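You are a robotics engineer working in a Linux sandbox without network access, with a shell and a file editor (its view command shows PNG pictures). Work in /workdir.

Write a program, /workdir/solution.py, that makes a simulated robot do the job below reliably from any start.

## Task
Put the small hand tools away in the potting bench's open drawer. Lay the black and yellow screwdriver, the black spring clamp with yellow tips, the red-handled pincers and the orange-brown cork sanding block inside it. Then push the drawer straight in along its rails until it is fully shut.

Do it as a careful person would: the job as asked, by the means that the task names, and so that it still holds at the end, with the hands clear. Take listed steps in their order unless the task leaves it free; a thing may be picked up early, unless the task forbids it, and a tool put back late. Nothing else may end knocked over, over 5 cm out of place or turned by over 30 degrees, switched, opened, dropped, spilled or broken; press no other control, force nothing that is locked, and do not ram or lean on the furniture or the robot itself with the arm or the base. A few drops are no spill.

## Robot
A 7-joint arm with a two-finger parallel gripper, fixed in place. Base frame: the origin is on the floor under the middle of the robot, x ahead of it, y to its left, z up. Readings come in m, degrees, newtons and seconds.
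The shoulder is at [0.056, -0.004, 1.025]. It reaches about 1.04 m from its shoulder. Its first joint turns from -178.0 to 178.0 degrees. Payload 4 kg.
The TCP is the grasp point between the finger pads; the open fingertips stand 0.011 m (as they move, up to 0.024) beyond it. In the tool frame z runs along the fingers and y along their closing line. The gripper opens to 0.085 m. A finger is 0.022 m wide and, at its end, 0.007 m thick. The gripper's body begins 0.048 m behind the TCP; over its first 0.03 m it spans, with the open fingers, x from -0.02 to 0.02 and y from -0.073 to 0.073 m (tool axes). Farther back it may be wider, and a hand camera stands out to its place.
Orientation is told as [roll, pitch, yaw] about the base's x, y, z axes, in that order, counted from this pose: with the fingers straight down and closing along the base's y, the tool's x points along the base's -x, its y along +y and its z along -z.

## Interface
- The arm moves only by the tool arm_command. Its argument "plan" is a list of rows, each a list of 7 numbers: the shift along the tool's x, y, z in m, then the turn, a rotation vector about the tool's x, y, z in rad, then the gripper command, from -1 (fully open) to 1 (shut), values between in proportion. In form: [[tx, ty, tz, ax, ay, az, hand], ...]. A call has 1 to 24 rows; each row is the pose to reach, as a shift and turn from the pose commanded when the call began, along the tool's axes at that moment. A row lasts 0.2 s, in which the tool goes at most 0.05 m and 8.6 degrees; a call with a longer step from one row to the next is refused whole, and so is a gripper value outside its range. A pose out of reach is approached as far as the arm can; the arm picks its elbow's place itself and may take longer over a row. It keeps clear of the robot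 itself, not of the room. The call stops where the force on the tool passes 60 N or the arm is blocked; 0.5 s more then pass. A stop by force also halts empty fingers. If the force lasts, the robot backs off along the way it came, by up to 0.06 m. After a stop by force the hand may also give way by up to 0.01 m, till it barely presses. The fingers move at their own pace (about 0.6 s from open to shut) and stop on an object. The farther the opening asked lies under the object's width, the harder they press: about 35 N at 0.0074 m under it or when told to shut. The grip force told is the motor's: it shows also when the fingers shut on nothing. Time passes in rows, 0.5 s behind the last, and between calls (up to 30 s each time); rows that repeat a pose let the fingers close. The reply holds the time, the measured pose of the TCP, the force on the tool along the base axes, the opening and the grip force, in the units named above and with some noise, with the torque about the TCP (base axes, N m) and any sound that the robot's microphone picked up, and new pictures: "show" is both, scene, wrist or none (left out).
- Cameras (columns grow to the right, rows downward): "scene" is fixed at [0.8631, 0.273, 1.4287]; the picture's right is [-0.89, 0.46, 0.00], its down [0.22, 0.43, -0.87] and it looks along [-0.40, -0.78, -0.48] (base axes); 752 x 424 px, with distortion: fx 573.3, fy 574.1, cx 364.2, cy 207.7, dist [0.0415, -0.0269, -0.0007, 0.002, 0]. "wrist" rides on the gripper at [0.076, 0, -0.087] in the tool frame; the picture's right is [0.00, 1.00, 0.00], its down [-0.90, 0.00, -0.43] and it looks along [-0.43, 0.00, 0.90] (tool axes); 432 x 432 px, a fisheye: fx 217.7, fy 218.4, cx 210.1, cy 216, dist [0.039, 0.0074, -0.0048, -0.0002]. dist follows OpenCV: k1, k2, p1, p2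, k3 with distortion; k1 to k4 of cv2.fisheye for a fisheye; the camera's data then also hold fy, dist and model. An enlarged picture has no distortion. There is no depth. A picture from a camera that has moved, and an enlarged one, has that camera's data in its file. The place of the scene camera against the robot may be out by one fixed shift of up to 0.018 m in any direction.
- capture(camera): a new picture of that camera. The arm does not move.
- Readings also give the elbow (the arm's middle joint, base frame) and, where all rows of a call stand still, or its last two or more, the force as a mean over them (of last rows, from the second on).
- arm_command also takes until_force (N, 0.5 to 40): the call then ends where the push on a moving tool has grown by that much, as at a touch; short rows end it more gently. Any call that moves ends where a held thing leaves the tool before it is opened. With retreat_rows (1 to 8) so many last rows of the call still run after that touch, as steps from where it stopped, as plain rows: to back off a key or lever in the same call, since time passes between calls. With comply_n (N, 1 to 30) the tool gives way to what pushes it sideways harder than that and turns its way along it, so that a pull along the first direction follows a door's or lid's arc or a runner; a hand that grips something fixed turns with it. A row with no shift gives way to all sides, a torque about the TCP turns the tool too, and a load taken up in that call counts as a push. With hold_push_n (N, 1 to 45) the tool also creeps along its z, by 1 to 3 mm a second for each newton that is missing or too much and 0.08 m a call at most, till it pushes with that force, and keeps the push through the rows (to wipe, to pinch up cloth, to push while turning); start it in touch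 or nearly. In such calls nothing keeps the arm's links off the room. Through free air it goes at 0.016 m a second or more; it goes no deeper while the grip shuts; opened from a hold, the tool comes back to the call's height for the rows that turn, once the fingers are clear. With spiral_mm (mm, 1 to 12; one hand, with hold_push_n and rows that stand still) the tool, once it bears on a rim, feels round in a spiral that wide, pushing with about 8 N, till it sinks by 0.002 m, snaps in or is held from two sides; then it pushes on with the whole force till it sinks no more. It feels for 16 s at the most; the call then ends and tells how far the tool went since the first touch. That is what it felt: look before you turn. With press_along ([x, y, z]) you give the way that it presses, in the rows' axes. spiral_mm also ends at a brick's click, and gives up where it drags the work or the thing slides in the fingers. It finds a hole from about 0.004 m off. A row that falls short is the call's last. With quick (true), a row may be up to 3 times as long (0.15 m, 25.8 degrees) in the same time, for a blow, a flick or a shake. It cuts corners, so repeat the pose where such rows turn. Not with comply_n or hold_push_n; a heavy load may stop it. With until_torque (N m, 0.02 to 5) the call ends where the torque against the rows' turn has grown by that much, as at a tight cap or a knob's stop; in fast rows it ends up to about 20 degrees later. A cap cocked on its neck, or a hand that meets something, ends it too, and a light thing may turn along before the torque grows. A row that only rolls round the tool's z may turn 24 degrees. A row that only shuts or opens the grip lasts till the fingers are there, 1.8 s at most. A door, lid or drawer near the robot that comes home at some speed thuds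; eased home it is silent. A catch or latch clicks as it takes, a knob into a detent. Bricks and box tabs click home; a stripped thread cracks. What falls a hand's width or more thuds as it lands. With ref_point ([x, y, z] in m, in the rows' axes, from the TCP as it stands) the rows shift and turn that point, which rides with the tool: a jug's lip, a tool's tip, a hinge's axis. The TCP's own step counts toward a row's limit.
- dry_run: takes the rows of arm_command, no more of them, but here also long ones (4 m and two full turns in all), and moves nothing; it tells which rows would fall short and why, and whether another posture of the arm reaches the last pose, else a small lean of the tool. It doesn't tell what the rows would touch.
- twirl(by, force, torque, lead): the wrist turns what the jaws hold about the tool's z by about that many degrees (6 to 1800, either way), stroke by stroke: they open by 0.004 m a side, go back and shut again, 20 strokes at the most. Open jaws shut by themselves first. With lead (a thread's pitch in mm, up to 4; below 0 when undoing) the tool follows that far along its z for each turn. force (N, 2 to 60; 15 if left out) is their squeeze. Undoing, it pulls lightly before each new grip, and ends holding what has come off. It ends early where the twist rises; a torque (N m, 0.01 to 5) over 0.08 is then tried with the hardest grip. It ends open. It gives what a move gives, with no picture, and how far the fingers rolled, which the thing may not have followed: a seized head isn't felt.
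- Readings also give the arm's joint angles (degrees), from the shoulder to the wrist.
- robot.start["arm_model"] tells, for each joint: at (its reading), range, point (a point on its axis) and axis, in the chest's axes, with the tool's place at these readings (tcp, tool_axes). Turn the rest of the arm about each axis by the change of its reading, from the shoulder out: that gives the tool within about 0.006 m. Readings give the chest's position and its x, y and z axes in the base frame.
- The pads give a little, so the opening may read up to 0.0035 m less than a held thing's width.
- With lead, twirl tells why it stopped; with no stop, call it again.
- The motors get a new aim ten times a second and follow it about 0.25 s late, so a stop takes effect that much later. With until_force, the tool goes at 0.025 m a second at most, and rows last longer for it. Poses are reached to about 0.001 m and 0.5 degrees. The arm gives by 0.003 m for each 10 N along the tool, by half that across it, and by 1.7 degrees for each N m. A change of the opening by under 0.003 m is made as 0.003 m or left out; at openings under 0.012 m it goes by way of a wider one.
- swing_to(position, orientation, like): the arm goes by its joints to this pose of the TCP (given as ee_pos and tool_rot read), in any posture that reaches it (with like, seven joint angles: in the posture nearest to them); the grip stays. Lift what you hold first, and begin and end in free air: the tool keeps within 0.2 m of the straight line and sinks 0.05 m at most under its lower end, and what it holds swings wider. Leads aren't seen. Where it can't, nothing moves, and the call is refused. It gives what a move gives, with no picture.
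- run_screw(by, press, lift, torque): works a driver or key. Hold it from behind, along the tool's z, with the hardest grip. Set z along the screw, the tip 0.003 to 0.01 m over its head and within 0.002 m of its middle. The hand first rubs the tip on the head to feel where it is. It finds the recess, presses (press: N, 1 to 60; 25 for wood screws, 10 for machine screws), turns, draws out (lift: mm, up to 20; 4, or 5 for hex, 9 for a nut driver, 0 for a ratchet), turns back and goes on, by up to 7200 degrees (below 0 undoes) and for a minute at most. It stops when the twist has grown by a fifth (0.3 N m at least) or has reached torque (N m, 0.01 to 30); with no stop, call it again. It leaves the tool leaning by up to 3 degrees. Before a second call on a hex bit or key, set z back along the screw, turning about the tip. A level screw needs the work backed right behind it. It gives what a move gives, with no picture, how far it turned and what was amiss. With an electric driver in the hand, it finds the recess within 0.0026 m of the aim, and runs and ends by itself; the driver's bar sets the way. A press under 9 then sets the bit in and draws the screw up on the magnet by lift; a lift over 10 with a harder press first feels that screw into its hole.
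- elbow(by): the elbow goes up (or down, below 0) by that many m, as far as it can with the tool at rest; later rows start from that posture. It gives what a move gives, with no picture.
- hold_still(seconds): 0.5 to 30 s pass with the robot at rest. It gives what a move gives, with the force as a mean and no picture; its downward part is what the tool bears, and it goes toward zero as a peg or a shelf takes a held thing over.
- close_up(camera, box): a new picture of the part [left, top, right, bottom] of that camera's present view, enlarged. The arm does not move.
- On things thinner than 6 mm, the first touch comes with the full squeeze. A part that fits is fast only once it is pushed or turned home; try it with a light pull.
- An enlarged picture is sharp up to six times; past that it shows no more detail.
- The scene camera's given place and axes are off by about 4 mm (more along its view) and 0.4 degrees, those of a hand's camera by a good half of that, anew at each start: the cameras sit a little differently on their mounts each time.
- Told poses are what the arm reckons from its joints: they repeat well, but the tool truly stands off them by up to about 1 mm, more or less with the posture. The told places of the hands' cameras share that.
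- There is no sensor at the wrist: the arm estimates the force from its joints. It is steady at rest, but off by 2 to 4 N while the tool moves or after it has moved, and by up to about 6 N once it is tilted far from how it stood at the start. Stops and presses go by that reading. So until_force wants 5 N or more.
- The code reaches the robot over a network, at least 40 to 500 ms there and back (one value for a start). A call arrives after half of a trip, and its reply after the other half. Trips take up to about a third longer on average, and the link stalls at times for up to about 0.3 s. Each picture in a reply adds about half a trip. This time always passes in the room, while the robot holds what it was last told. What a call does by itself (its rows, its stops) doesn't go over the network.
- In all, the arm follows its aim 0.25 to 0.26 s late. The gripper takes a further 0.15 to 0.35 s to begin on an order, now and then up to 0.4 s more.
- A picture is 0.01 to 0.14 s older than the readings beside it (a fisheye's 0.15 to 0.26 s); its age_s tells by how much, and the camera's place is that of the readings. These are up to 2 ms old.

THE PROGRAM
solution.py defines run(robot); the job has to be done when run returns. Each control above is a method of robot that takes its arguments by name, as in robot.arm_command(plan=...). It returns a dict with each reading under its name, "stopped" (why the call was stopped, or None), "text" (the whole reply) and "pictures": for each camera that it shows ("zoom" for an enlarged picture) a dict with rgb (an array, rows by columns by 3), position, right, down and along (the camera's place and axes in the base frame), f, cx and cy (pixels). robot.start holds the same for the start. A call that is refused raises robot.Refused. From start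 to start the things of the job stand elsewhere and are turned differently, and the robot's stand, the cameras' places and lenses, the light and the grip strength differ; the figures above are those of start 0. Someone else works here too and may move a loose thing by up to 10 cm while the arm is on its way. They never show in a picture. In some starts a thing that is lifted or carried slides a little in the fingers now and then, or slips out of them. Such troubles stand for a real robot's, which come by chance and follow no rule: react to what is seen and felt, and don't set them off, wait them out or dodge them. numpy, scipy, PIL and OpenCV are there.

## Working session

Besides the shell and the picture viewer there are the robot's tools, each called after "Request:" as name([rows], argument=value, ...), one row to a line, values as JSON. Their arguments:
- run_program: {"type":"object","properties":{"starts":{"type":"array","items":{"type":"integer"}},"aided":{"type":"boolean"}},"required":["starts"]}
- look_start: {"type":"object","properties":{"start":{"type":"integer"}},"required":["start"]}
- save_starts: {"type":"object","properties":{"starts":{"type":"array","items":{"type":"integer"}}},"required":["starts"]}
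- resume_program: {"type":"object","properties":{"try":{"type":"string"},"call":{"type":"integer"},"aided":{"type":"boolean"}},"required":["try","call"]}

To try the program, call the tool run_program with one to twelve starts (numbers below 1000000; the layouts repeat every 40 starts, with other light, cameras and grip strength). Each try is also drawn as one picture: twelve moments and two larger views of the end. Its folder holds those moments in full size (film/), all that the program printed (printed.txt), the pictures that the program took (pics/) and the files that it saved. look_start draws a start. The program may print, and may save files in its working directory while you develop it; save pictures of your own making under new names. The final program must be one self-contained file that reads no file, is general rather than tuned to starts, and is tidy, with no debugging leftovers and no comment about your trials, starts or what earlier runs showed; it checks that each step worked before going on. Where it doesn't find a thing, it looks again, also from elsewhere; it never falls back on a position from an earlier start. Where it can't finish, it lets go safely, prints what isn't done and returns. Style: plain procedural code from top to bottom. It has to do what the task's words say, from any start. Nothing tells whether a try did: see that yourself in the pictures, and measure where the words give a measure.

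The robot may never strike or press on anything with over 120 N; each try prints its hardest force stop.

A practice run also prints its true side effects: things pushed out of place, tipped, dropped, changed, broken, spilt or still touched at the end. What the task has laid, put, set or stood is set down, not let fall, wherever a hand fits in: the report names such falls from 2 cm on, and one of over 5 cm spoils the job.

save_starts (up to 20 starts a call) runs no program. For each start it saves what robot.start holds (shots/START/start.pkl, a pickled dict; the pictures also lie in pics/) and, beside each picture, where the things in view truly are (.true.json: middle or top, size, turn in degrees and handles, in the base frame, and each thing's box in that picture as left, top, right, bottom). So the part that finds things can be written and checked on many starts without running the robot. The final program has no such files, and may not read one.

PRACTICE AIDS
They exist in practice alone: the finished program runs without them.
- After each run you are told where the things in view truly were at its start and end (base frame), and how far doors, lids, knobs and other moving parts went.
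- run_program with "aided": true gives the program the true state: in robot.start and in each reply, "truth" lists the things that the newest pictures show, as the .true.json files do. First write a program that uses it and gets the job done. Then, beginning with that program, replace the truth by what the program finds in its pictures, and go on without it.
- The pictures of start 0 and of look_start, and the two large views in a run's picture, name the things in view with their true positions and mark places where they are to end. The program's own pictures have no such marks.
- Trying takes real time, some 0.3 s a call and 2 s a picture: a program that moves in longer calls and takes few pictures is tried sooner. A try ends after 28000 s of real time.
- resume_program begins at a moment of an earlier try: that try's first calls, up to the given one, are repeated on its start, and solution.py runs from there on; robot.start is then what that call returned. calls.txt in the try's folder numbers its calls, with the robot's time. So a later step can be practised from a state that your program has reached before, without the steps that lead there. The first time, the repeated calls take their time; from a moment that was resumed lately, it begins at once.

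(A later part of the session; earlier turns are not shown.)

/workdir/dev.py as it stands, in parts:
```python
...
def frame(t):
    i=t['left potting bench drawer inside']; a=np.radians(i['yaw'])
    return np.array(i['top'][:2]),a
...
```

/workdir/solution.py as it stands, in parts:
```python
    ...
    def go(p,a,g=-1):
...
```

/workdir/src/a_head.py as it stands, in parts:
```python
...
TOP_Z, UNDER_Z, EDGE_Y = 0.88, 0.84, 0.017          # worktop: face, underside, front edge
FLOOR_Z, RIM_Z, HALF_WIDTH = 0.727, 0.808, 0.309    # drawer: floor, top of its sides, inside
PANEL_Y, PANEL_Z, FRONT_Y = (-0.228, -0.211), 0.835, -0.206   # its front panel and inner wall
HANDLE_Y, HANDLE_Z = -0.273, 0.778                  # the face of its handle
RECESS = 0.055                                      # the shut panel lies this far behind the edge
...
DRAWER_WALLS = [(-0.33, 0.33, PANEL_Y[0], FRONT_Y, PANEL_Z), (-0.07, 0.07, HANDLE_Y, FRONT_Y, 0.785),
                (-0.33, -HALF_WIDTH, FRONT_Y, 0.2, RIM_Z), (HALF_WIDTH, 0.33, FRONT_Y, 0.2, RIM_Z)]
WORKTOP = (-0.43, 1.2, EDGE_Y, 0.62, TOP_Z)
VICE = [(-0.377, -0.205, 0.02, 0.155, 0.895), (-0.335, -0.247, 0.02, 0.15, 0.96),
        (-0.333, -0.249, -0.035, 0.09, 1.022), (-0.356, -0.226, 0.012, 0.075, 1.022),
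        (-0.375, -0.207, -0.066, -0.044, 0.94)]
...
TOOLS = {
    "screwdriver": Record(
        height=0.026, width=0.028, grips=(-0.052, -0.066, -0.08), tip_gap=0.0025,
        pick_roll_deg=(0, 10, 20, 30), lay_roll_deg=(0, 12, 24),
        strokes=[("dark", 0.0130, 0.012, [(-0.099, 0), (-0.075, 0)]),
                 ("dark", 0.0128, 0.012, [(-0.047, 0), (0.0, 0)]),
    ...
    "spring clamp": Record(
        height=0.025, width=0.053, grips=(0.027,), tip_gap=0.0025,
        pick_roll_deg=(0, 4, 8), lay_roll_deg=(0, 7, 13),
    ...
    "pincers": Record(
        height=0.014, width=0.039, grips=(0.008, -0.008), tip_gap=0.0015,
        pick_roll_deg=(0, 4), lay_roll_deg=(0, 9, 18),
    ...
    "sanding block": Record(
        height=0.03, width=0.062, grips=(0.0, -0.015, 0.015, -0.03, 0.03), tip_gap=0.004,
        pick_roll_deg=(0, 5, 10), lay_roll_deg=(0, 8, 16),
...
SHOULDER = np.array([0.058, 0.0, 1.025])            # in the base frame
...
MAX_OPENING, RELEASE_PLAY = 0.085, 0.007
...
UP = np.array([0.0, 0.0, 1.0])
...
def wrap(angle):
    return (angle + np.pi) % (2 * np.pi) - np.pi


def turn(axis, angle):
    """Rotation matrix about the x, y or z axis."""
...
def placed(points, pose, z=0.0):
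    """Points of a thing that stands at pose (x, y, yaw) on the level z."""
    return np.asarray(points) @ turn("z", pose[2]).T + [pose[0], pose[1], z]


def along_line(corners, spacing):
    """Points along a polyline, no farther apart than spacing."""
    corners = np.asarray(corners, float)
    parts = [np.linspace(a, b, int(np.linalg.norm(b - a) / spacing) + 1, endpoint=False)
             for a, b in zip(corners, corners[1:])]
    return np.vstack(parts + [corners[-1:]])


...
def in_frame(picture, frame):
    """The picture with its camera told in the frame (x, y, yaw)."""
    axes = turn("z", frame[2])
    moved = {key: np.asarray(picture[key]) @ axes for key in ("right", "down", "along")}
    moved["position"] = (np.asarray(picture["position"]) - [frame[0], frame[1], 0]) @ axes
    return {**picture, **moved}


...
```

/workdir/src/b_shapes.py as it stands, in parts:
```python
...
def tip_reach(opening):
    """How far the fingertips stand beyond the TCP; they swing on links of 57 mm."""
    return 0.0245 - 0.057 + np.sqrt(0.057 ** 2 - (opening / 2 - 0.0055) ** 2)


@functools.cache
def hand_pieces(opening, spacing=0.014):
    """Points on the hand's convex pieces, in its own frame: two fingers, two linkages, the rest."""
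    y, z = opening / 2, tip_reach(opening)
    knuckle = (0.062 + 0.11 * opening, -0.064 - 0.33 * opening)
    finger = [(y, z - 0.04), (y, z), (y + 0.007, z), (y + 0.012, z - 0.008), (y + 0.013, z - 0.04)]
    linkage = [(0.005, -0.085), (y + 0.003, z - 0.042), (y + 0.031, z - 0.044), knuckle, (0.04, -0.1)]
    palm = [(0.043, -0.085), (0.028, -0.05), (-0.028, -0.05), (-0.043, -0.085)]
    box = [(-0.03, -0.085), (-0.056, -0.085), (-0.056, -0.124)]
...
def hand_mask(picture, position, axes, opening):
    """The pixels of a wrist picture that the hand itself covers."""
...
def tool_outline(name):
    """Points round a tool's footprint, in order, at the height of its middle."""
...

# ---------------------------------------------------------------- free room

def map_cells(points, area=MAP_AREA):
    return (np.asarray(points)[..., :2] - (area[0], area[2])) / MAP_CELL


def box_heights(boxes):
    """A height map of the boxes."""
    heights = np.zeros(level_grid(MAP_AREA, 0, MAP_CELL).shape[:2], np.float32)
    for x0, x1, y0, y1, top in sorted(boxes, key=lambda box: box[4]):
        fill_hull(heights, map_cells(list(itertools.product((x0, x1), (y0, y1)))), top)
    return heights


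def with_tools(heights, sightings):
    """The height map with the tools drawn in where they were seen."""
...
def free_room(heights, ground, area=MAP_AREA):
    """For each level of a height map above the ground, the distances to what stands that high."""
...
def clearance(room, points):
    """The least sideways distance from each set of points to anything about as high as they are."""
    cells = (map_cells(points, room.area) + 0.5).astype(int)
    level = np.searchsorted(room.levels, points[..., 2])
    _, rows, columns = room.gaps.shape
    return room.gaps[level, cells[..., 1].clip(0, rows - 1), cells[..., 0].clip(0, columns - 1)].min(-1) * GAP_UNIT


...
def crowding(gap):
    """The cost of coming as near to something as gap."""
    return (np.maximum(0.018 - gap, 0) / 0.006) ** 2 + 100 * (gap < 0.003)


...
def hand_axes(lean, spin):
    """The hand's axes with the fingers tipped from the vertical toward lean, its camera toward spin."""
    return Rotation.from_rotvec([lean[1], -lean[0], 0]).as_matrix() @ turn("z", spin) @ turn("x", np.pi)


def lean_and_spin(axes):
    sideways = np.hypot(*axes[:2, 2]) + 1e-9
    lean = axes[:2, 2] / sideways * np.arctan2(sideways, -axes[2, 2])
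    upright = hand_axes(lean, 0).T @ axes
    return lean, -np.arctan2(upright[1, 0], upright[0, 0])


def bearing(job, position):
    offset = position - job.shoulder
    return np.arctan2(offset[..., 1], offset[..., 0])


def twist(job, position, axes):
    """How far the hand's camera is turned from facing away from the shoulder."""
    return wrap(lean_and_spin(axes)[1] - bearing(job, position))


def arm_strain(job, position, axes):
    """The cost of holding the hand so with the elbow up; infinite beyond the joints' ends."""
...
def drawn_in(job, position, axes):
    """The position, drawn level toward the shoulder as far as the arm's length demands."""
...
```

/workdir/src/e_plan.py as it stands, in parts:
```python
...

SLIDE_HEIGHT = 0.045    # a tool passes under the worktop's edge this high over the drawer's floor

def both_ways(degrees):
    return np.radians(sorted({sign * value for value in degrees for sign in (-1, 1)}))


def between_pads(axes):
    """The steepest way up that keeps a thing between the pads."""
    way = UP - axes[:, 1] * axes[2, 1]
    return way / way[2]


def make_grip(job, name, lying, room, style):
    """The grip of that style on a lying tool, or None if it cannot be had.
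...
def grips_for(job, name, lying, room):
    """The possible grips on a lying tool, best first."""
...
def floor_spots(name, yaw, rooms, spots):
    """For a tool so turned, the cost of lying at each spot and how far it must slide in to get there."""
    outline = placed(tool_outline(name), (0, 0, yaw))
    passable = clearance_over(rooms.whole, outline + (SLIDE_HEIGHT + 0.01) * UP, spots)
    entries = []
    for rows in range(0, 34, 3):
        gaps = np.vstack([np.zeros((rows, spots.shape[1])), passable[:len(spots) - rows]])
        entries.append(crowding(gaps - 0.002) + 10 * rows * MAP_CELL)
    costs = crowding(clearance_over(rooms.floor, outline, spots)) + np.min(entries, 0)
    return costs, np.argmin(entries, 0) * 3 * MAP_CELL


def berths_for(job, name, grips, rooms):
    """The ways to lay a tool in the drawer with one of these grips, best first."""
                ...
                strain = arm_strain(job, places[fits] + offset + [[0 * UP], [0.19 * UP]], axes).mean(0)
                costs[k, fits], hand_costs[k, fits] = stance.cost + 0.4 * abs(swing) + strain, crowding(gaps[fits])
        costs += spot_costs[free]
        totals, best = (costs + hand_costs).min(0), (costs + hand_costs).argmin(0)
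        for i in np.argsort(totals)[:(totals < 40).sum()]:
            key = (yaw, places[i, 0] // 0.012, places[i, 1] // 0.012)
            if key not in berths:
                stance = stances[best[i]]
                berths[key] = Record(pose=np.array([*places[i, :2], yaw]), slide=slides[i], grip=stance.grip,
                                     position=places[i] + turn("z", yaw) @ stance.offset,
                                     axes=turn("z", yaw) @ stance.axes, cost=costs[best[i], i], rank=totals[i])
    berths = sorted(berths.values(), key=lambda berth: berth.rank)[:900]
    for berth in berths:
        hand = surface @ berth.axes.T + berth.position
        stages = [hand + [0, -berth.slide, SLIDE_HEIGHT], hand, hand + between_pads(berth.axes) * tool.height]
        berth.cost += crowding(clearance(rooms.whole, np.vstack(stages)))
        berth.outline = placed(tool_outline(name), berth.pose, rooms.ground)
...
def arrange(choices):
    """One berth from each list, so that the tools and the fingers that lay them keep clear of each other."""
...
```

View /workdir/tmp/a0.png

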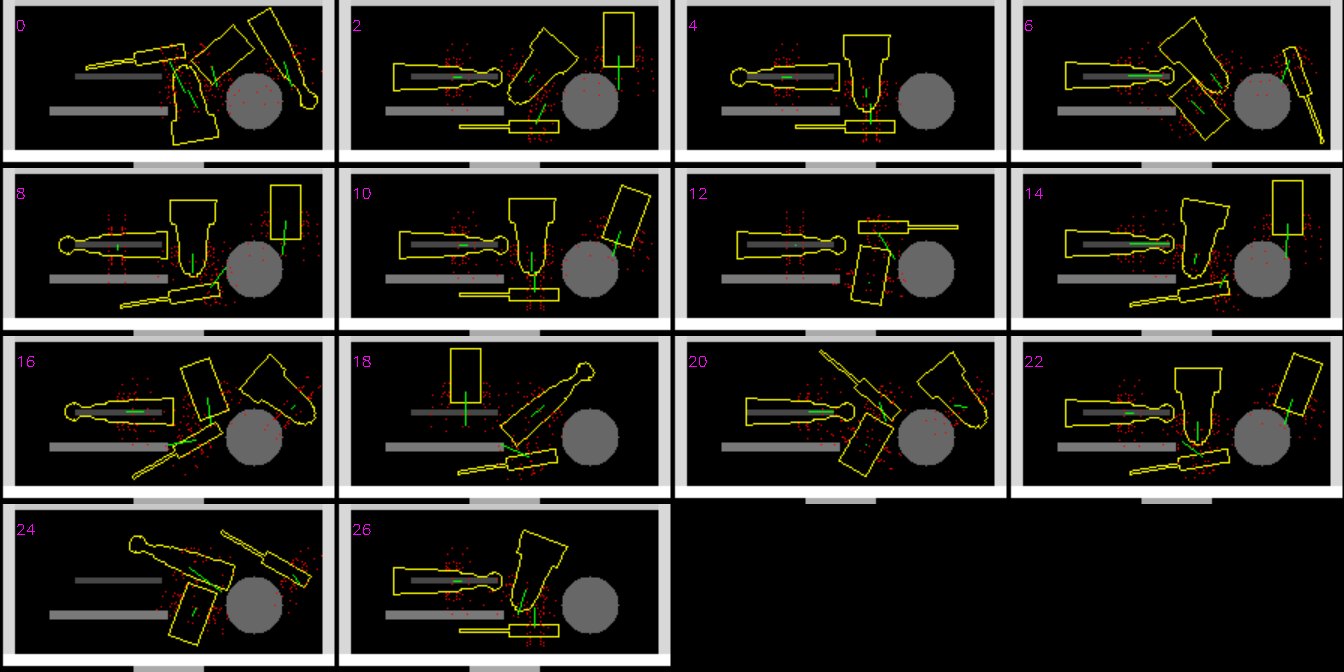

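```bash
cd /workdir; python3 - <<'E'
s=open('src/a_head.py').read()
s=s.replace("height=0.026, width=0.028,","height=0.026, width=0.028, balance=-0.04,").replace("height=0.025, width=0.053,","height=0.025, width=0.053, balance=0.003,").replace("height=0.014, width=0.039,","height=0.014, width=0.039, balance=0.005,").replace("height=0.03, width=0.062,","height=0.03, width=0.062, balance=0.0,")
open('src/a_head.py','w').write(s)
s=open('src/b_shapes.py').read()
s=s.replace('''# ---------------------------------------------------------------- free room''','''@functools.cache
def tool_footprint(name):
    """Points on a tool's outline and on its centre line."""
    outline = tool_outline(name)
    return np.vstack([outline, along_line([(outline[:, 0].min(), 0, 0), (outline[:, 0].max(), 0, 0)], 0.02)])


# ---------------------------------------------------------------- free room''')
open('src/b_shapes.py','w').write(s)
s=open('src/e_plan.py').read()
s=s.replace("outline = placed(tool_outline(name), (0, 0, yaw))","outline = placed(tool_footprint(name), (0, 0, yaw))")
s+='''def rake_for(job, name, lying, heights):
    """The best way to hook the fingers behind a far tool and draw it within reach, or None."""
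    tool = TOOLS[name]
    room, room_before = free_room(heights, TOP_Z), free_room(with_tools(heights, {name: lying}), TOP_Z)
    hand = np.vstack(hand_pieces(RAKE_OPENING))
    outline = tool_outline(name)
    half_width = outline[np.abs(outline[:, 0] - tool.balance) < 0.045, 1].max()
    middle = placed([tool.balance, 0, 0], lying.pose, TOP_Z)
    heading = lying.pose[2] + np.copysign(np.pi / 2, wrap(bearing(job, middle) - lying.pose[2]))
    outward = turn("z", heading)[:, 0]
    rakes = []
    for slant, distance in itertools.product(both_ways((0, 12, 24)), np.arange(0.03, 0.2, 0.015)):
        pull = turn("z", slant) @ outward * -distance
        stages = np.linspace(0, 1, 12)[:, None, None] * pull
        gaps = clearance(room, placed(tool_footprint(name), lying.pose, TOP_Z) + stages)
        after = Record(pose=lying.pose + pull, ground=TOP_Z)
        grips = [make_grip(job, name, after, room, (flip, pitch, tool.grips[0], roll, 0.022))
                 for flip in (0, np.pi) for pitch in both_ways((0, 10, 20, 30, 40))
                 for roll in both_ways(tool.pick_roll_deg[:2])]
        if not any(grips) or gaps[1:].min() < min(0.004, gaps[0]) or middle[1] + pull[1] < EDGE_Y + 0.05:
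            continue
        cost = min(grip.cost for grip in grips if grip) + 15 * distance + (slant / 0.3) ** 2
        for lean, spare in itertools.product(np.radians((25, 32, 39, 46, 53)), (0.014, 0.022)):
            axes = hand_axes(outward[:2] * lean, heading)
            tips = np.vstack(hand_pieces(RAKE_OPENING)[:2]) @ axes.T
            tip = tips[tips[:, 2] < tips[:, 2].min() + 1e-4].mean(0)
            behind = half_width + 0.72 * tool.height * np.tan(lean) + spare
            position = middle + outward * behind + 0.28 * tool.height * UP - tip
            points = hand @ axes.T + position
            gap = clearance(room, points + stages).min()
            if min(gap, clearance(room_before, points)) >= 0.003:
                total = cost + crowding(gap) + lean - 50 * spare + arm_strain(job, position + 0.05 * UP, axes)
                rakes.append(Record(position=position, axes=axes, pull=pull, after=after, cost=total))
    return min((rake for rake in rakes if rake.cost < 99), key=lambda rake: rake.cost, default=None)


def heights_without(job, names):
    """The height map of everything known, leaving out these tools."""
    others = {name: lying for name, lying in job.sightings.items() if name not in names}
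    return with_tools(np.maximum(job.drawer, job.bench), others)


def drawer_rooms(job, names, ground):
    """The free room for laying a tool on this level of the drawer once these tools are out of the way."""
    stowed = {name: lying for name, lying in job.sightings.items() if lying.ground < TOP_Z and name not in names}
    return Record(ground=ground, floor=free_room(with_tools(job.drawer, stowed), ground),
                  whole=free_room(heights_without(job, names), ground))


def way_to_fetch(job, name, gone):
    """The grips on a tool once the tools `gone` are away, and the rake that has to come first, if any."""
    heights = heights_without(job, [*gone, name])
    lying = job.sightings[name]
    room = free_room(heights, lying.ground)
    grips = grips_for(job, name, lying, room)
    if lying.ground == TOP_Z and (not grips or grips[0].cost > GOOD_GRIP):
        rake = rake_for(job, name, lying, heights)
        if rake and (not grips or rake.cost < grips[0].cost):
            return grips_for(job, name, rake.after, room), rake
    return grips, None


def later_berths(job, first, waiting):
    """For each tool that is still to come after the first, the berths that it could have."""
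    gone, choices = [first], []
    for name in waiting:
        if name != first and name in job.sightings:
            grips, _ = way_to_fetch(job, name, gone)
            gone.append(name)
            choices.append(berths_for(job, name, grips[:12], drawer_rooms(job, gone, FLOOR_Z)))
    return [berths for berths in choices if berths]


def choose_berth(job, name, grips, later):
    """The best berth that leaves room for later tools; on top of other things only if the floor is full."""
    for ground in (FLOOR_Z, FLOOR_Z + 0.016, FLOOR_Z + 0.03):
        berths = berths_for(job, name, grips, drawer_rooms(job, [name], ground))
        if berths:
            return arrange([berths, *later])[0][0]
    return None


'''
s=s.replace("SLIDE_HEIGHT = 0.045 ","RAKE_OPENING = 0.05\nGOOD_GRIP = 5.0         # a grip that costs more is worth drawing the tool nearer for\nSLIDE_HEIGHT = 0.045 ")
s=s.replace("berths[key] = Record(pose=np.array([*places[i, :2], yaw]), slide=slides[i], grip=stance.grip,","berths[key] = Record(pose=np.array([*places[i, :2], yaw]), ground=rooms.ground, slide=slides[i], grip=stance.grip,")
open('src/e_plan.py','w').write(s)
E
cat > src/f_move.py <<'E'
# ---------------------------------------------------------------- moving and looking

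def hand_pose(job):
    """The measured position and axes of the hand."""
    bench = turn("z", job.frame[2])
    axes = Rotation.from_euler("xyz", job.reading["tool_rot"], degrees=True).as_matrix() @ turn("y", np.pi)
    return (np.array(job.reading["ee_pos"]) - [job.frame[0], job.frame[1], 0]) @ bench, bench.T @ axes


def angle_between(axes, other):
    return np.arccos(np.clip((np.trace(axes.T @ other) - 1) / 2, -1, 1))


def follow(job, poses, **options):
    """Move through the poses, one a row. Tells whether the last was reached without a stop."""
    origin, basis = hand_pose(job)
    hand = float(np.clip(1 - 2 * job.opening / MAX_OPENING, -1, 1))
    for first in range(0, len(poses), 24):
        part = poses[first:first + 24]
        plan = [[*map(float, (position - origin) @ basis),
                 *map(float, Rotation.from_matrix(basis.T @ axes).as_rotvec()), hand] for position, axes in part]
        job.reading = job.robot.arm_command(plan=plan, **options)
        origin, basis = part[-1]
        position, axes = hand_pose(job)
        if job.reading["stopped"] or np.linalg.norm(position - origin) > 0.012 or angle_between(axes, basis) > 0.06:
            return False
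    return True


def straight(job, position, axes, step=0.03, **options):
    """Move along a straight line in rows of at most step."""
    origin, basis = hand_pose(job)
    swing = Rotation.from_matrix(basis.T @ axes).as_rotvec()
    rows = int(max(np.linalg.norm(position - origin) / step, np.linalg.norm(swing) / 0.13)) + 1
    return follow(job, [(origin + (position - origin) * t, basis @ Rotation.from_rotvec(swing * t).as_matrix())
                        for t in np.arange(1, rows + 1) / rows], **options)


def set_opening(job, opening):
    job.opening = opening
    follow(job, [hand_pose(job)])


def route(job, corners, step):
    """Rows through corners given as (x, y, z, lean x, lean y, twist), kept within the arm's length."""
    scale = np.array([1, 1, 1, 0.25, 0.25, 0.25])
    poses = []
    for point in along_line(np.array(corners) * scale, 0.005) / scale:
        axes = hand_axes(point[3:5], bearing(job, point[:3]) + point[5])
        pose = (drawn_in(job, point[:3], axes), axes)
        if not poses or np.linalg.norm(pose[0] - poses[-1][0]) > step or angle_between(axes, poses[-1][1]) > 0.115:
            poses.append(pose)
    return poses[1:] + [pose]


def travel(job, position, axes, load=None):
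    """Take the hand, with the points `load` that it carries, to a pose by the clearest short route."""
    origin, basis = hand_pose(job)
    last_joint = np.radians(job.reading["joint angles"][6])
    start = np.r_[origin, lean_and_spin(basis)[0], last_joint + wrap(twist(job, origin, basis) - last_joint)]
    end = np.r_[position, lean_and_spin(axes)[0], twist(job, position, axes)]
    body = np.vstack(hand_pieces(MAX_OPENING) + ([] if load is None else [load]))
    room = free_room(heights_without(job, []), FLOOR_Z)
    plans = [[start, end]]
    for lift in (0, 0.03, 0.06, 0.1, 0.15, 0.2):
        z = max(start[2], end[2]) + lift
        up, down = np.r_[start[:2], z, start[3:]], np.r_[end[:2], z, end[3:]]
        plans.append([start, up, down, end])
        for hub in ((0.0, 0.08), (0.2, 0.08)):
            plans.append([start, up, np.r_[hub, down[2:]], down, end])
            plans.append([start, up, np.r_[hub, up[2:]], np.r_[hub, down[2:]], down, end])
    best, least = None, np.inf
    for corners in plans:
        poses = route(job, corners, 0.035 if load is None else 0.025)
        cost = sum(0.2 + crowding(clearance(room, body @ a.T + p - 0.012 * UP) / 1.5) for p, a in poses)
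        if load is not None:
            cost += 5 * sum(p[1] < EDGE_Y + 0.03 and abs(p[0]) > HALF_WIDTH - 0.05 for p, _ in poses)
        if cost < least:
            best, least = poses, cost
        if least < 0.2 * len(best) + 0.5:
            break
    return follow(job, best)


def wrist_picture(job, reply, camera):
    picture = in_frame(reply["pictures"][camera], job.frame)
    picture["hand"] = hand_mask(picture, *hand_pose(job), round(job.reading["gripper_width"], 3))
    return picture


def look(job):
    return wrist_picture(job, job.robot.capture(camera="wrist"), "wrist")


def look_from(job, position, lean):
    """A wrist picture from over this place, with the camera side of the hand toward the bench."""
    heading = np.pi / 2 + wrap(bearing(job, np.array(position)) - np.pi / 2) / 2
    job.opening = MAX_OPENING
    travel(job, np.array(position), hand_axes(turn("z", heading)[:2, 0] * lean, heading))
    return look(job)


E
cat > src/g_steps.py <<'E'
# ---------------------------------------------------------------- the steps of the job

def set_frame(job, frame):
    job.frame = frame
    job.shoulder = (SHOULDER - [frame[0], frame[1], 0]) @ turn("z", frame[2])


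def drawer_pictures(job):
    return [look_from(job, position, 0.35) for position in ((0.2, -0.13, 1.06), (-0.12, -0.21, 1.06))]


def bench_pictures(job):
    return [look_from(job, position, 0.55) for position in ((-0.07, 0.03, 1.1), (0.32, 0.0, 1.1))]


def has_moved(before, after):
    return np.linalg.norm(after.pose[:2] - before.pose[:2]) > 0.012 or abs(wrap(after.pose[2] - before.pose[2])) > 0.12


def draw_nearer(job, name, rake):
    """Hook the fingers behind a far tool and slide it toward the robot."""
    before = job.sightings[name]
    job.opening = MAX_OPENING
    if not travel(job, rake.position + 0.08 * UP - 0.06 * rake.axes[:, 2], rake.axes):
        return
    update_sightings(job, [look(job)], name)
    if name not in job.sightings or has_moved(before, job.sightings[name]):
        return
    position = rake.position + (job.sightings[name].pose - before.pose) * [1, 1, 0]
    job.opening = RAKE_OPENING
    if straight(job, position + 0.045 * UP, rake.axes) and straight(job, position, rake.axes, 0.005, until_force=8):
        straight(job, position + rake.pull * (1 + 0.018 / np.linalg.norm(rake.pull)), rake.axes, 0.01, until_force=12)
        job.sightings[name] = rake.after
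    straight(job, drawn_in(job, hand_pose(job)[0] + 0.06 * UP, rake.axes), rake.axes)
    job.opening = MAX_OPENING
    travel(job, hand_pose(job)[0] - 0.07 * rake.axes[:, 2], rake.axes)
    update_sightings(job, [look(job)], name)


def is_holding(job, name):
    return job.opening == 0 and job.reading["gripper_width"] > 0.35 * TOOLS[name].width


def pick_up(job, name, grip):
    """Grip a tool, looking at it twice on the way down, and lift it. Gives the grip, or None."""
    tool = TOOLS[name]
    before = job.sightings[name]
    job.opening = MAX_OPENING
    if not travel(job, grip.position + 0.07 * UP - 0.04 * grip.axes[:, 2], grip.axes):
        return None
    for height in (tool.height + 0.015, 0.0):
        update_sightings(job, [look(job)], name)
        lying = job.sightings.get(name)
        if not lying or has_moved(before, lying):
            return None
        grip = make_grip(job, name, lying, free_room(heights_without(job, [name]), lying.ground), grip.style)
        if not grip:
            return None
        job.opening = grip.opening
        goal = drawn_in(job, grip.position + grip.rise + between_pads(grip.axes) * height, grip.axes)
        arrived = straight(job, goal, grip.axes) if height else straight(job, goal, grip.axes, 0.005, until_force=8)
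        if not arrived:
            break
    if arrived:
        if grip.rise[2] > 0.001:
            set_opening(job, tool.width + 0.004)
            straight(job, grip.position + 0.2 * grip.rise, grip.axes)
        set_opening(job, 0)
        if abs(job.reading["gripper_width"] + 0.002 - tool.width) > 0.008:
            set_opening(job, grip.opening)
    way_up = UP if job.opening == 0 else between_pads(grip.axes)
    straight(job, drawn_in(job, grip.position + 0.055 * way_up, grip.axes), grip.axes, 0.015)
    if not is_holding(job, name):
        return None
    del job.sightings[name]
    return grip


def lay_down(job, name, berth):
    """Carry the held tool to its berth, lower it till it touches, and let go."""
    tool = TOOLS[name]
    offset, hold_axes = berth.grip.hold
    load = (tool_footprint(name) - tool.height / 2 * UP - offset) @ hold_axes
    entry = berth.position + [0, -berth.slide, SLIDE_HEIGHT]
    above = entry + (TOP_Z - berth.ground) * UP
    if not travel(job, above, berth.axes, load) or not is_holding(job, name):
        return False
    look(job)
    for goal in (entry, berth.position + SLIDE_HEIGHT * UP):
        if not straight(job, goal, berth.axes, 0.015) or not is_holding(job, name):
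            return False
    look(job)
    straight(job, berth.position + (FLOOR_Z - berth.ground - 0.002) * UP, berth.axes, 0.003, until_force=8)
    set_opening(job, max(job.reading["gripper_width"] + 0.003, tool.width) + RELEASE_PLAY)
    straight(job, hand_pose(job)[0] + between_pads(berth.axes) * tool.height, berth.axes, 0.01)
    return True


def rise_clear(job):
    """Lift the hand straight up till it is well above the worktop."""
    position, axes = hand_pose(job)
    if position[2] < TOP_Z + 0.08:
        straight(job, drawn_in(job, np.r_[position[:2], TOP_Z + 0.09], axes), axes)


def pushing_pose(travelled, lean):
    """The hand's pose with its shut fingertips against the handle of a drawer pushed in that far."""
    axes = hand_axes((0, lean), np.pi / 2)
    touch = np.array([0, HANDLE_Y + 0.005 + travelled, HANDLE_Z]) - 0.005 * axes[:, 0]
    return touch - axes @ [0.011, 0, tip_reach(0.02) - 0.012], axes


def shut_drawer(job):
    stroke = EDGE_Y + RECESS - PANEL_Y[0]
    position, axes = pushing_pose(-0.03, 0.1)
    job.opening = 0.02
    travel(job, position + 0.17 * UP, axes)
    straight(job, position, axes)
    straight(job, *pushing_pose(0.1, 0.1), 0.01, until_force=25)
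    straight(job, *pushing_pose(stroke - 0.06, 0.68), 0.01, until_force=25)
    straight(job, *pushing_pose(stroke + 0.015, 0.68), 0.004, until_force=14)
    straight(job, *pushing_pose(stroke - 0.08, 0.68))
    look(job)
    straight(job, *pushing_pose(stroke - 0.14, 0.45))
    rise_clear(job)


def run(robot):
    job = Record(robot=robot, reading=robot.start, opening=MAX_OPENING, sightings={})
    find_bench(job)
    for _ in range(14):
        waiting = [name for name in TOOLS if name not in job.sightings or job.sightings[name].ground == TOP_Z]
        if not waiting:
            break
        if any(name not in job.sightings for name in waiting):
            survey_bench(job)
        for name in filter(job.sightings.get, waiting):
            grips, rake = way_to_fetch(job, name, [])
            if rake:
                draw_nearer(job, name, rake)
                break
            berth = grips and choose_berth(job, name, grips, later_berths(job, name, waiting))
            if berth:
                if pick_up(job, name, berth.grip):
                    look(job)
                    lay_down(job, name, berth)
                    rise_clear(job)
                    survey_drawer(job, drawer_pictures(job))
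                rise_clear(job)
                break
    shut_drawer(job)
E
cat > aid.py <<'E'


# ======== development overlay: truth instead of pictures
def _fr():
    i=_T['left potting bench drawer inside'];return np.array([*i['top'][:2],np.radians(i['yaw'])])
def update_sightings(job,pics,name=None):
    for n in TOOLS:
        p,z,tilt=_true(job,n)
        job.sightings[n]=Record(pose=p,ground=TOP_Z if z>0.85 else FLOOR_Z)
def survey_bench(job): update_sightings(job,bench_pictures(job))
def survey_drawer(job,pics): update_sightings(job,pics)
def find_bench(job):
    set_frame(job,_fr())
    job.drawer=box_heights(DRAWER_WALLS+[(-0.33,0.33,0.085,0.3,0.8),(-0.2375,-0.0025,-0.1365,-0.1195,0.761),(-0.186,-0.014,-0.062,-0.054,0.735)])
    cv2.circle(job.drawer,tuple(np.round(map_cells([0.17,-0.108])).astype(int)),19,0.752,-1)
    job.bench=box_heights([WORKTOP]+VICE);cv2.circle(job.bench,tuple(np.round(map_cells([0.52,0.225])).astype(int)),29,1.02,-1)
    survey_drawer(job,drawer_pictures(job));survey_bench(job)
E
cat > logov.py <<'E'


# ======== development overlay: logging
import pickle as _pk, sys as _sys
_T={};_L=[];_J=[];_OUT=[]
np.set_printoptions(precision=3,suppress=True,linewidth=200)
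def _p(*a): _OUT.append(' '.join(str(x) for x in a))
_N={'screwdriver':('cross-head screwdriver',0),'spring clamp':('spring clamp',-0.0215),'pincers':('pincers',-0.005),'sanding block':('sanding block',0)}
def _true(job,n):
    tn,off=_N[n];x=_T[tn];y=wrap(np.radians(x['yaw'])-job.frame[2])
    c=(np.array(x['centre'])-[*job.frame[:2],0])@turn('z',job.frame[2])
    return np.r_[c[:2]+off*np.array([-np.sin(y),np.cos(y)]),y],c[2],x['tilt']
class _Rob:
    def __init__(s,r):
        s.r=r;s.start=r.start;s.Refused=r.Refused;s.n=0;s.last=r.start;s.note('start',r.start,[])
    def note(s,k,rep,who):
        for t in rep.get('truth',[]): _T[t['name']]=t
        if 'ee_pos' in rep: s.last=rep
        if rep['pictures']: _L.append(dict(n=s.n,who=who,pictures=rep['pictures'],truth=dict(_T),fresh=[t['name'] for t in rep.get('truth',[])],reading={a:s.last[a] for a in ('ee_pos','tool_rot','gripper_width')},frame=getattr(_J[0],'frame',None) if _J else None))
    def __getattr__(s,k):
        def f(**kw):
            rep=getattr(s.r,k)(**kw);s.n+=1;who=[];fr=_sys._getframe(1)
            while fr and fr.f_code.co_name!='run':
                if fr.f_code.co_name not in('follow','_w','<listcomp>'): who.append(fr.f_code.co_name+(':'+fr.f_locals['name'] if isinstance(fr.f_locals.get('name'),str) else ''))
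                fr=fr.f_back
            s.note(k,rep,who)
            if 'ee_pos' in rep and _J:
                j=_J[0];p=(np.array(rep['ee_pos'])-[*j.frame[:2],0])@turn('z',j.frame[2])
                extra=[l for l in rep['text'].split('\n') if l.split(':')[0] not in('clock','ee_pos','tool_rot','ft_force','moment','gripper_width','grasp_force','joint angles','elbow','chest position','chest axes') and 'joints allow' not in l]
                _p(s.n,rep['clock'],'<'.join(who[:3]),np.round(p*1000,1),'F',rep['ft_force'],'w',rep['gripper_width'],np.round(rep['joint angles']).astype(int),*(['!!',*extra] if extra else []))
            return rep
        return f
def _trace(n,show):
    f=globals()[n]
    def _w(*a,**k):
        if a and hasattr(a[0],'robot') and not _J: _J.append(a[0])
        r=f(*a,**k);m=show(r,*a)
        if m: _p('   #',n,*m)
        return r
    globals()[n]=_w
_deg=lambda p:np.r_[p[0]*1000,p[1]*1000,np.degrees(p[2])].round(1)
_trace('set_frame',lambda r,j,f:[_deg(f)])
_trace('choose_berth',lambda r,j,n,*a:[n,r and (_deg(r.pose),'g%.3f slide %.3f cost %.1f grip %.1f'%(r.ground,r.slide,r.cost,r.grip.cost),np.array(r.grip.style)*[57.3,57.3,1000,57.3,1000],np.degrees(lean_and_spin(r.axes)[0]).round())])
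_trace('draw_nearer',lambda r,j,n,k:[n,k.pull,'cost %.1f'%k.cost,'want',_deg(k.after.pose),'got',n in j.sightings and _deg(j.sightings[n].pose)])
_trace('pick_up',lambda r,j,n,g:[n,bool(r)])
_trace('lay_down',lambda r,j,n,*a:[n,r])
_sh=lambda r,j,*a:[f"{n[:4]} {_deg(l.pose)} {'T' if l.ground==TOP_Z else 'D'} {getattr(l,'score',0):.2f}" for n,l in j.sightings.items()]
for _n in ('survey_drawer','survey_bench','update_sightings'): _trace(_n,_sh)
#EXTRA
_run=run
def run(robot):
    try: _run(_Rob(robot))
    finally:
        open('log.txt','w').write('\n'.join(_OUT)+'\n');_pk.dump(_L,open('log.pkl','wb'))
E
cat src/*.py aid.py logov.py > solution.py; python3 -c "import solution"
```

```text
(no output)
```

Request:
run_program(starts=[3,4], aided=true)

```text
start 3: the program ran to its end; ended at 237 s after 109 calls; force stops 0; side effects: none; picture: runs/007_start3/film.png
truly, at the start (base frame, m): cross-head screwdriver middle [0.466, 0.551, 0.893], turned -45.0 degrees; left potting bench drawer inside top [0.342, 0.524, 0.727], turned -45.0 degrees; spring clamp middle [0.279, 0.638, 0.892], turned 130.0 degrees; pincers middle [0.633, 0.559, 0.887], turned 117.0 degrees; sanding block middle [0.422, 0.742, 0.895], turned 30.0 degrees; left potting bench drawer middle [0.273, 0.455, 0.759], slid to 0.3 (shut 0.0, open 0.385); masking tape middle [0.385, 0.327, 0.739], turned -45.0 degrees
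truly, at the end (base frame, m): left potting bench drawer middle [0.485, 0.667, 0.759], slid to -0.0 (shut 0.0, open 0.385); vice screw bar middle [0.098, 0.691, 0.926], turned to 0.0 degrees (shut 0.0, open 200.0); vice jaw middle [0.15, 0.744, 0.95], slid to 0.0 (shut 0.0, open 0.08)
truly, parts that move: left potting bench drawer slides from 0 (shut) to 385 (open) mm: 300 at the start, -0 to 300 on the way, -0 at the end; pincers handle turns from 0 (shut) to 35 (open) degrees: 0 at the start, 0 to 0 on the way, 0 at the end; vice screw bar turns from 0 (shut) to 200 (open) degrees: 0 at the start, 0 to 0 on the way, 0 at the end; vice jaw slides from 0 (shut) to 80 (open) mm: 0 at the start, 0 to 0 on the way, 0 at the end

start 4: the program ran to its end; ended at 348 s after 152 calls; force stops 0; side effects: none; picture: runs/007_start4/film.png
truly, at the start (base frame, m): cross-head screwdriver middle [0.318, 0.636, 0.893], turned -26.0 degrees; left potting bench drawer inside top [0.342, 0.524, 0.727], turned -45.0 degrees; spring clamp middle [0.475, 0.533, 0.892], turned -158.0 degrees; pincers middle [0.551, 0.444, 0.887], turned 32.0 degrees; sanding block middle [0.393, 0.737, 0.895], turned -42.0 degrees; left potting bench drawer middle [0.273, 0.455, 0.759], slid to 0.3 (shut 0.0, open 0.385); vice screw bar middle [0.098, 0.691, 0.926], turned to 0.0 degrees (shut 0.0, open 200.0); folding rule middle [0.166, 0.518, 0.744], turned -45.0 degrees; vice jaw middle [0.15, 0.744, 0.95], slid to 0.0 (shut 0.0, open 0.08)
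truly, at the end (base frame, m): pincers middle [0.558, 0.435, 0.887], turned 34.0 degrees; sanding block middle [0.393, 0.737, 0.895], turned -42.0 degrees; left potting bench drawer middle [0.485, 0.667, 0.759], slid to 0.0 (shut 0.0, open 0.385); vice screw bar middle [0.098, 0.691, 0.926], turned to 0.0 degrees (shut 0.0, open 200.0); pincers handle middle [0.561, 0.42, 0.887], turned to -0.0 degrees (shut 0.0, open 35.0); vice jaw middle [0.15, 0.744, 0.95], slid to 0.0 (shut 0.0, open 0.08)
truly, parts that move: left potting bench drawer slides from 0 (shut) to 385 (open) mm: 300 at the start, -0 to 300 on the way, 0 at the end; vice screw bar turns from 0 (shut) to 200 (open) degrees: 0 at the start, 0 to 0 on the way, 0 at the end; vice jaw slides from 0 (shut) to 80 (open) mm: 0 at the start, 0 to 0 on the way, 0 at the end; pincers handle turns from 0 (shut) to 35 (open) degrees: -0 at the start, -0 to -0 on the way, -0 at the end
```

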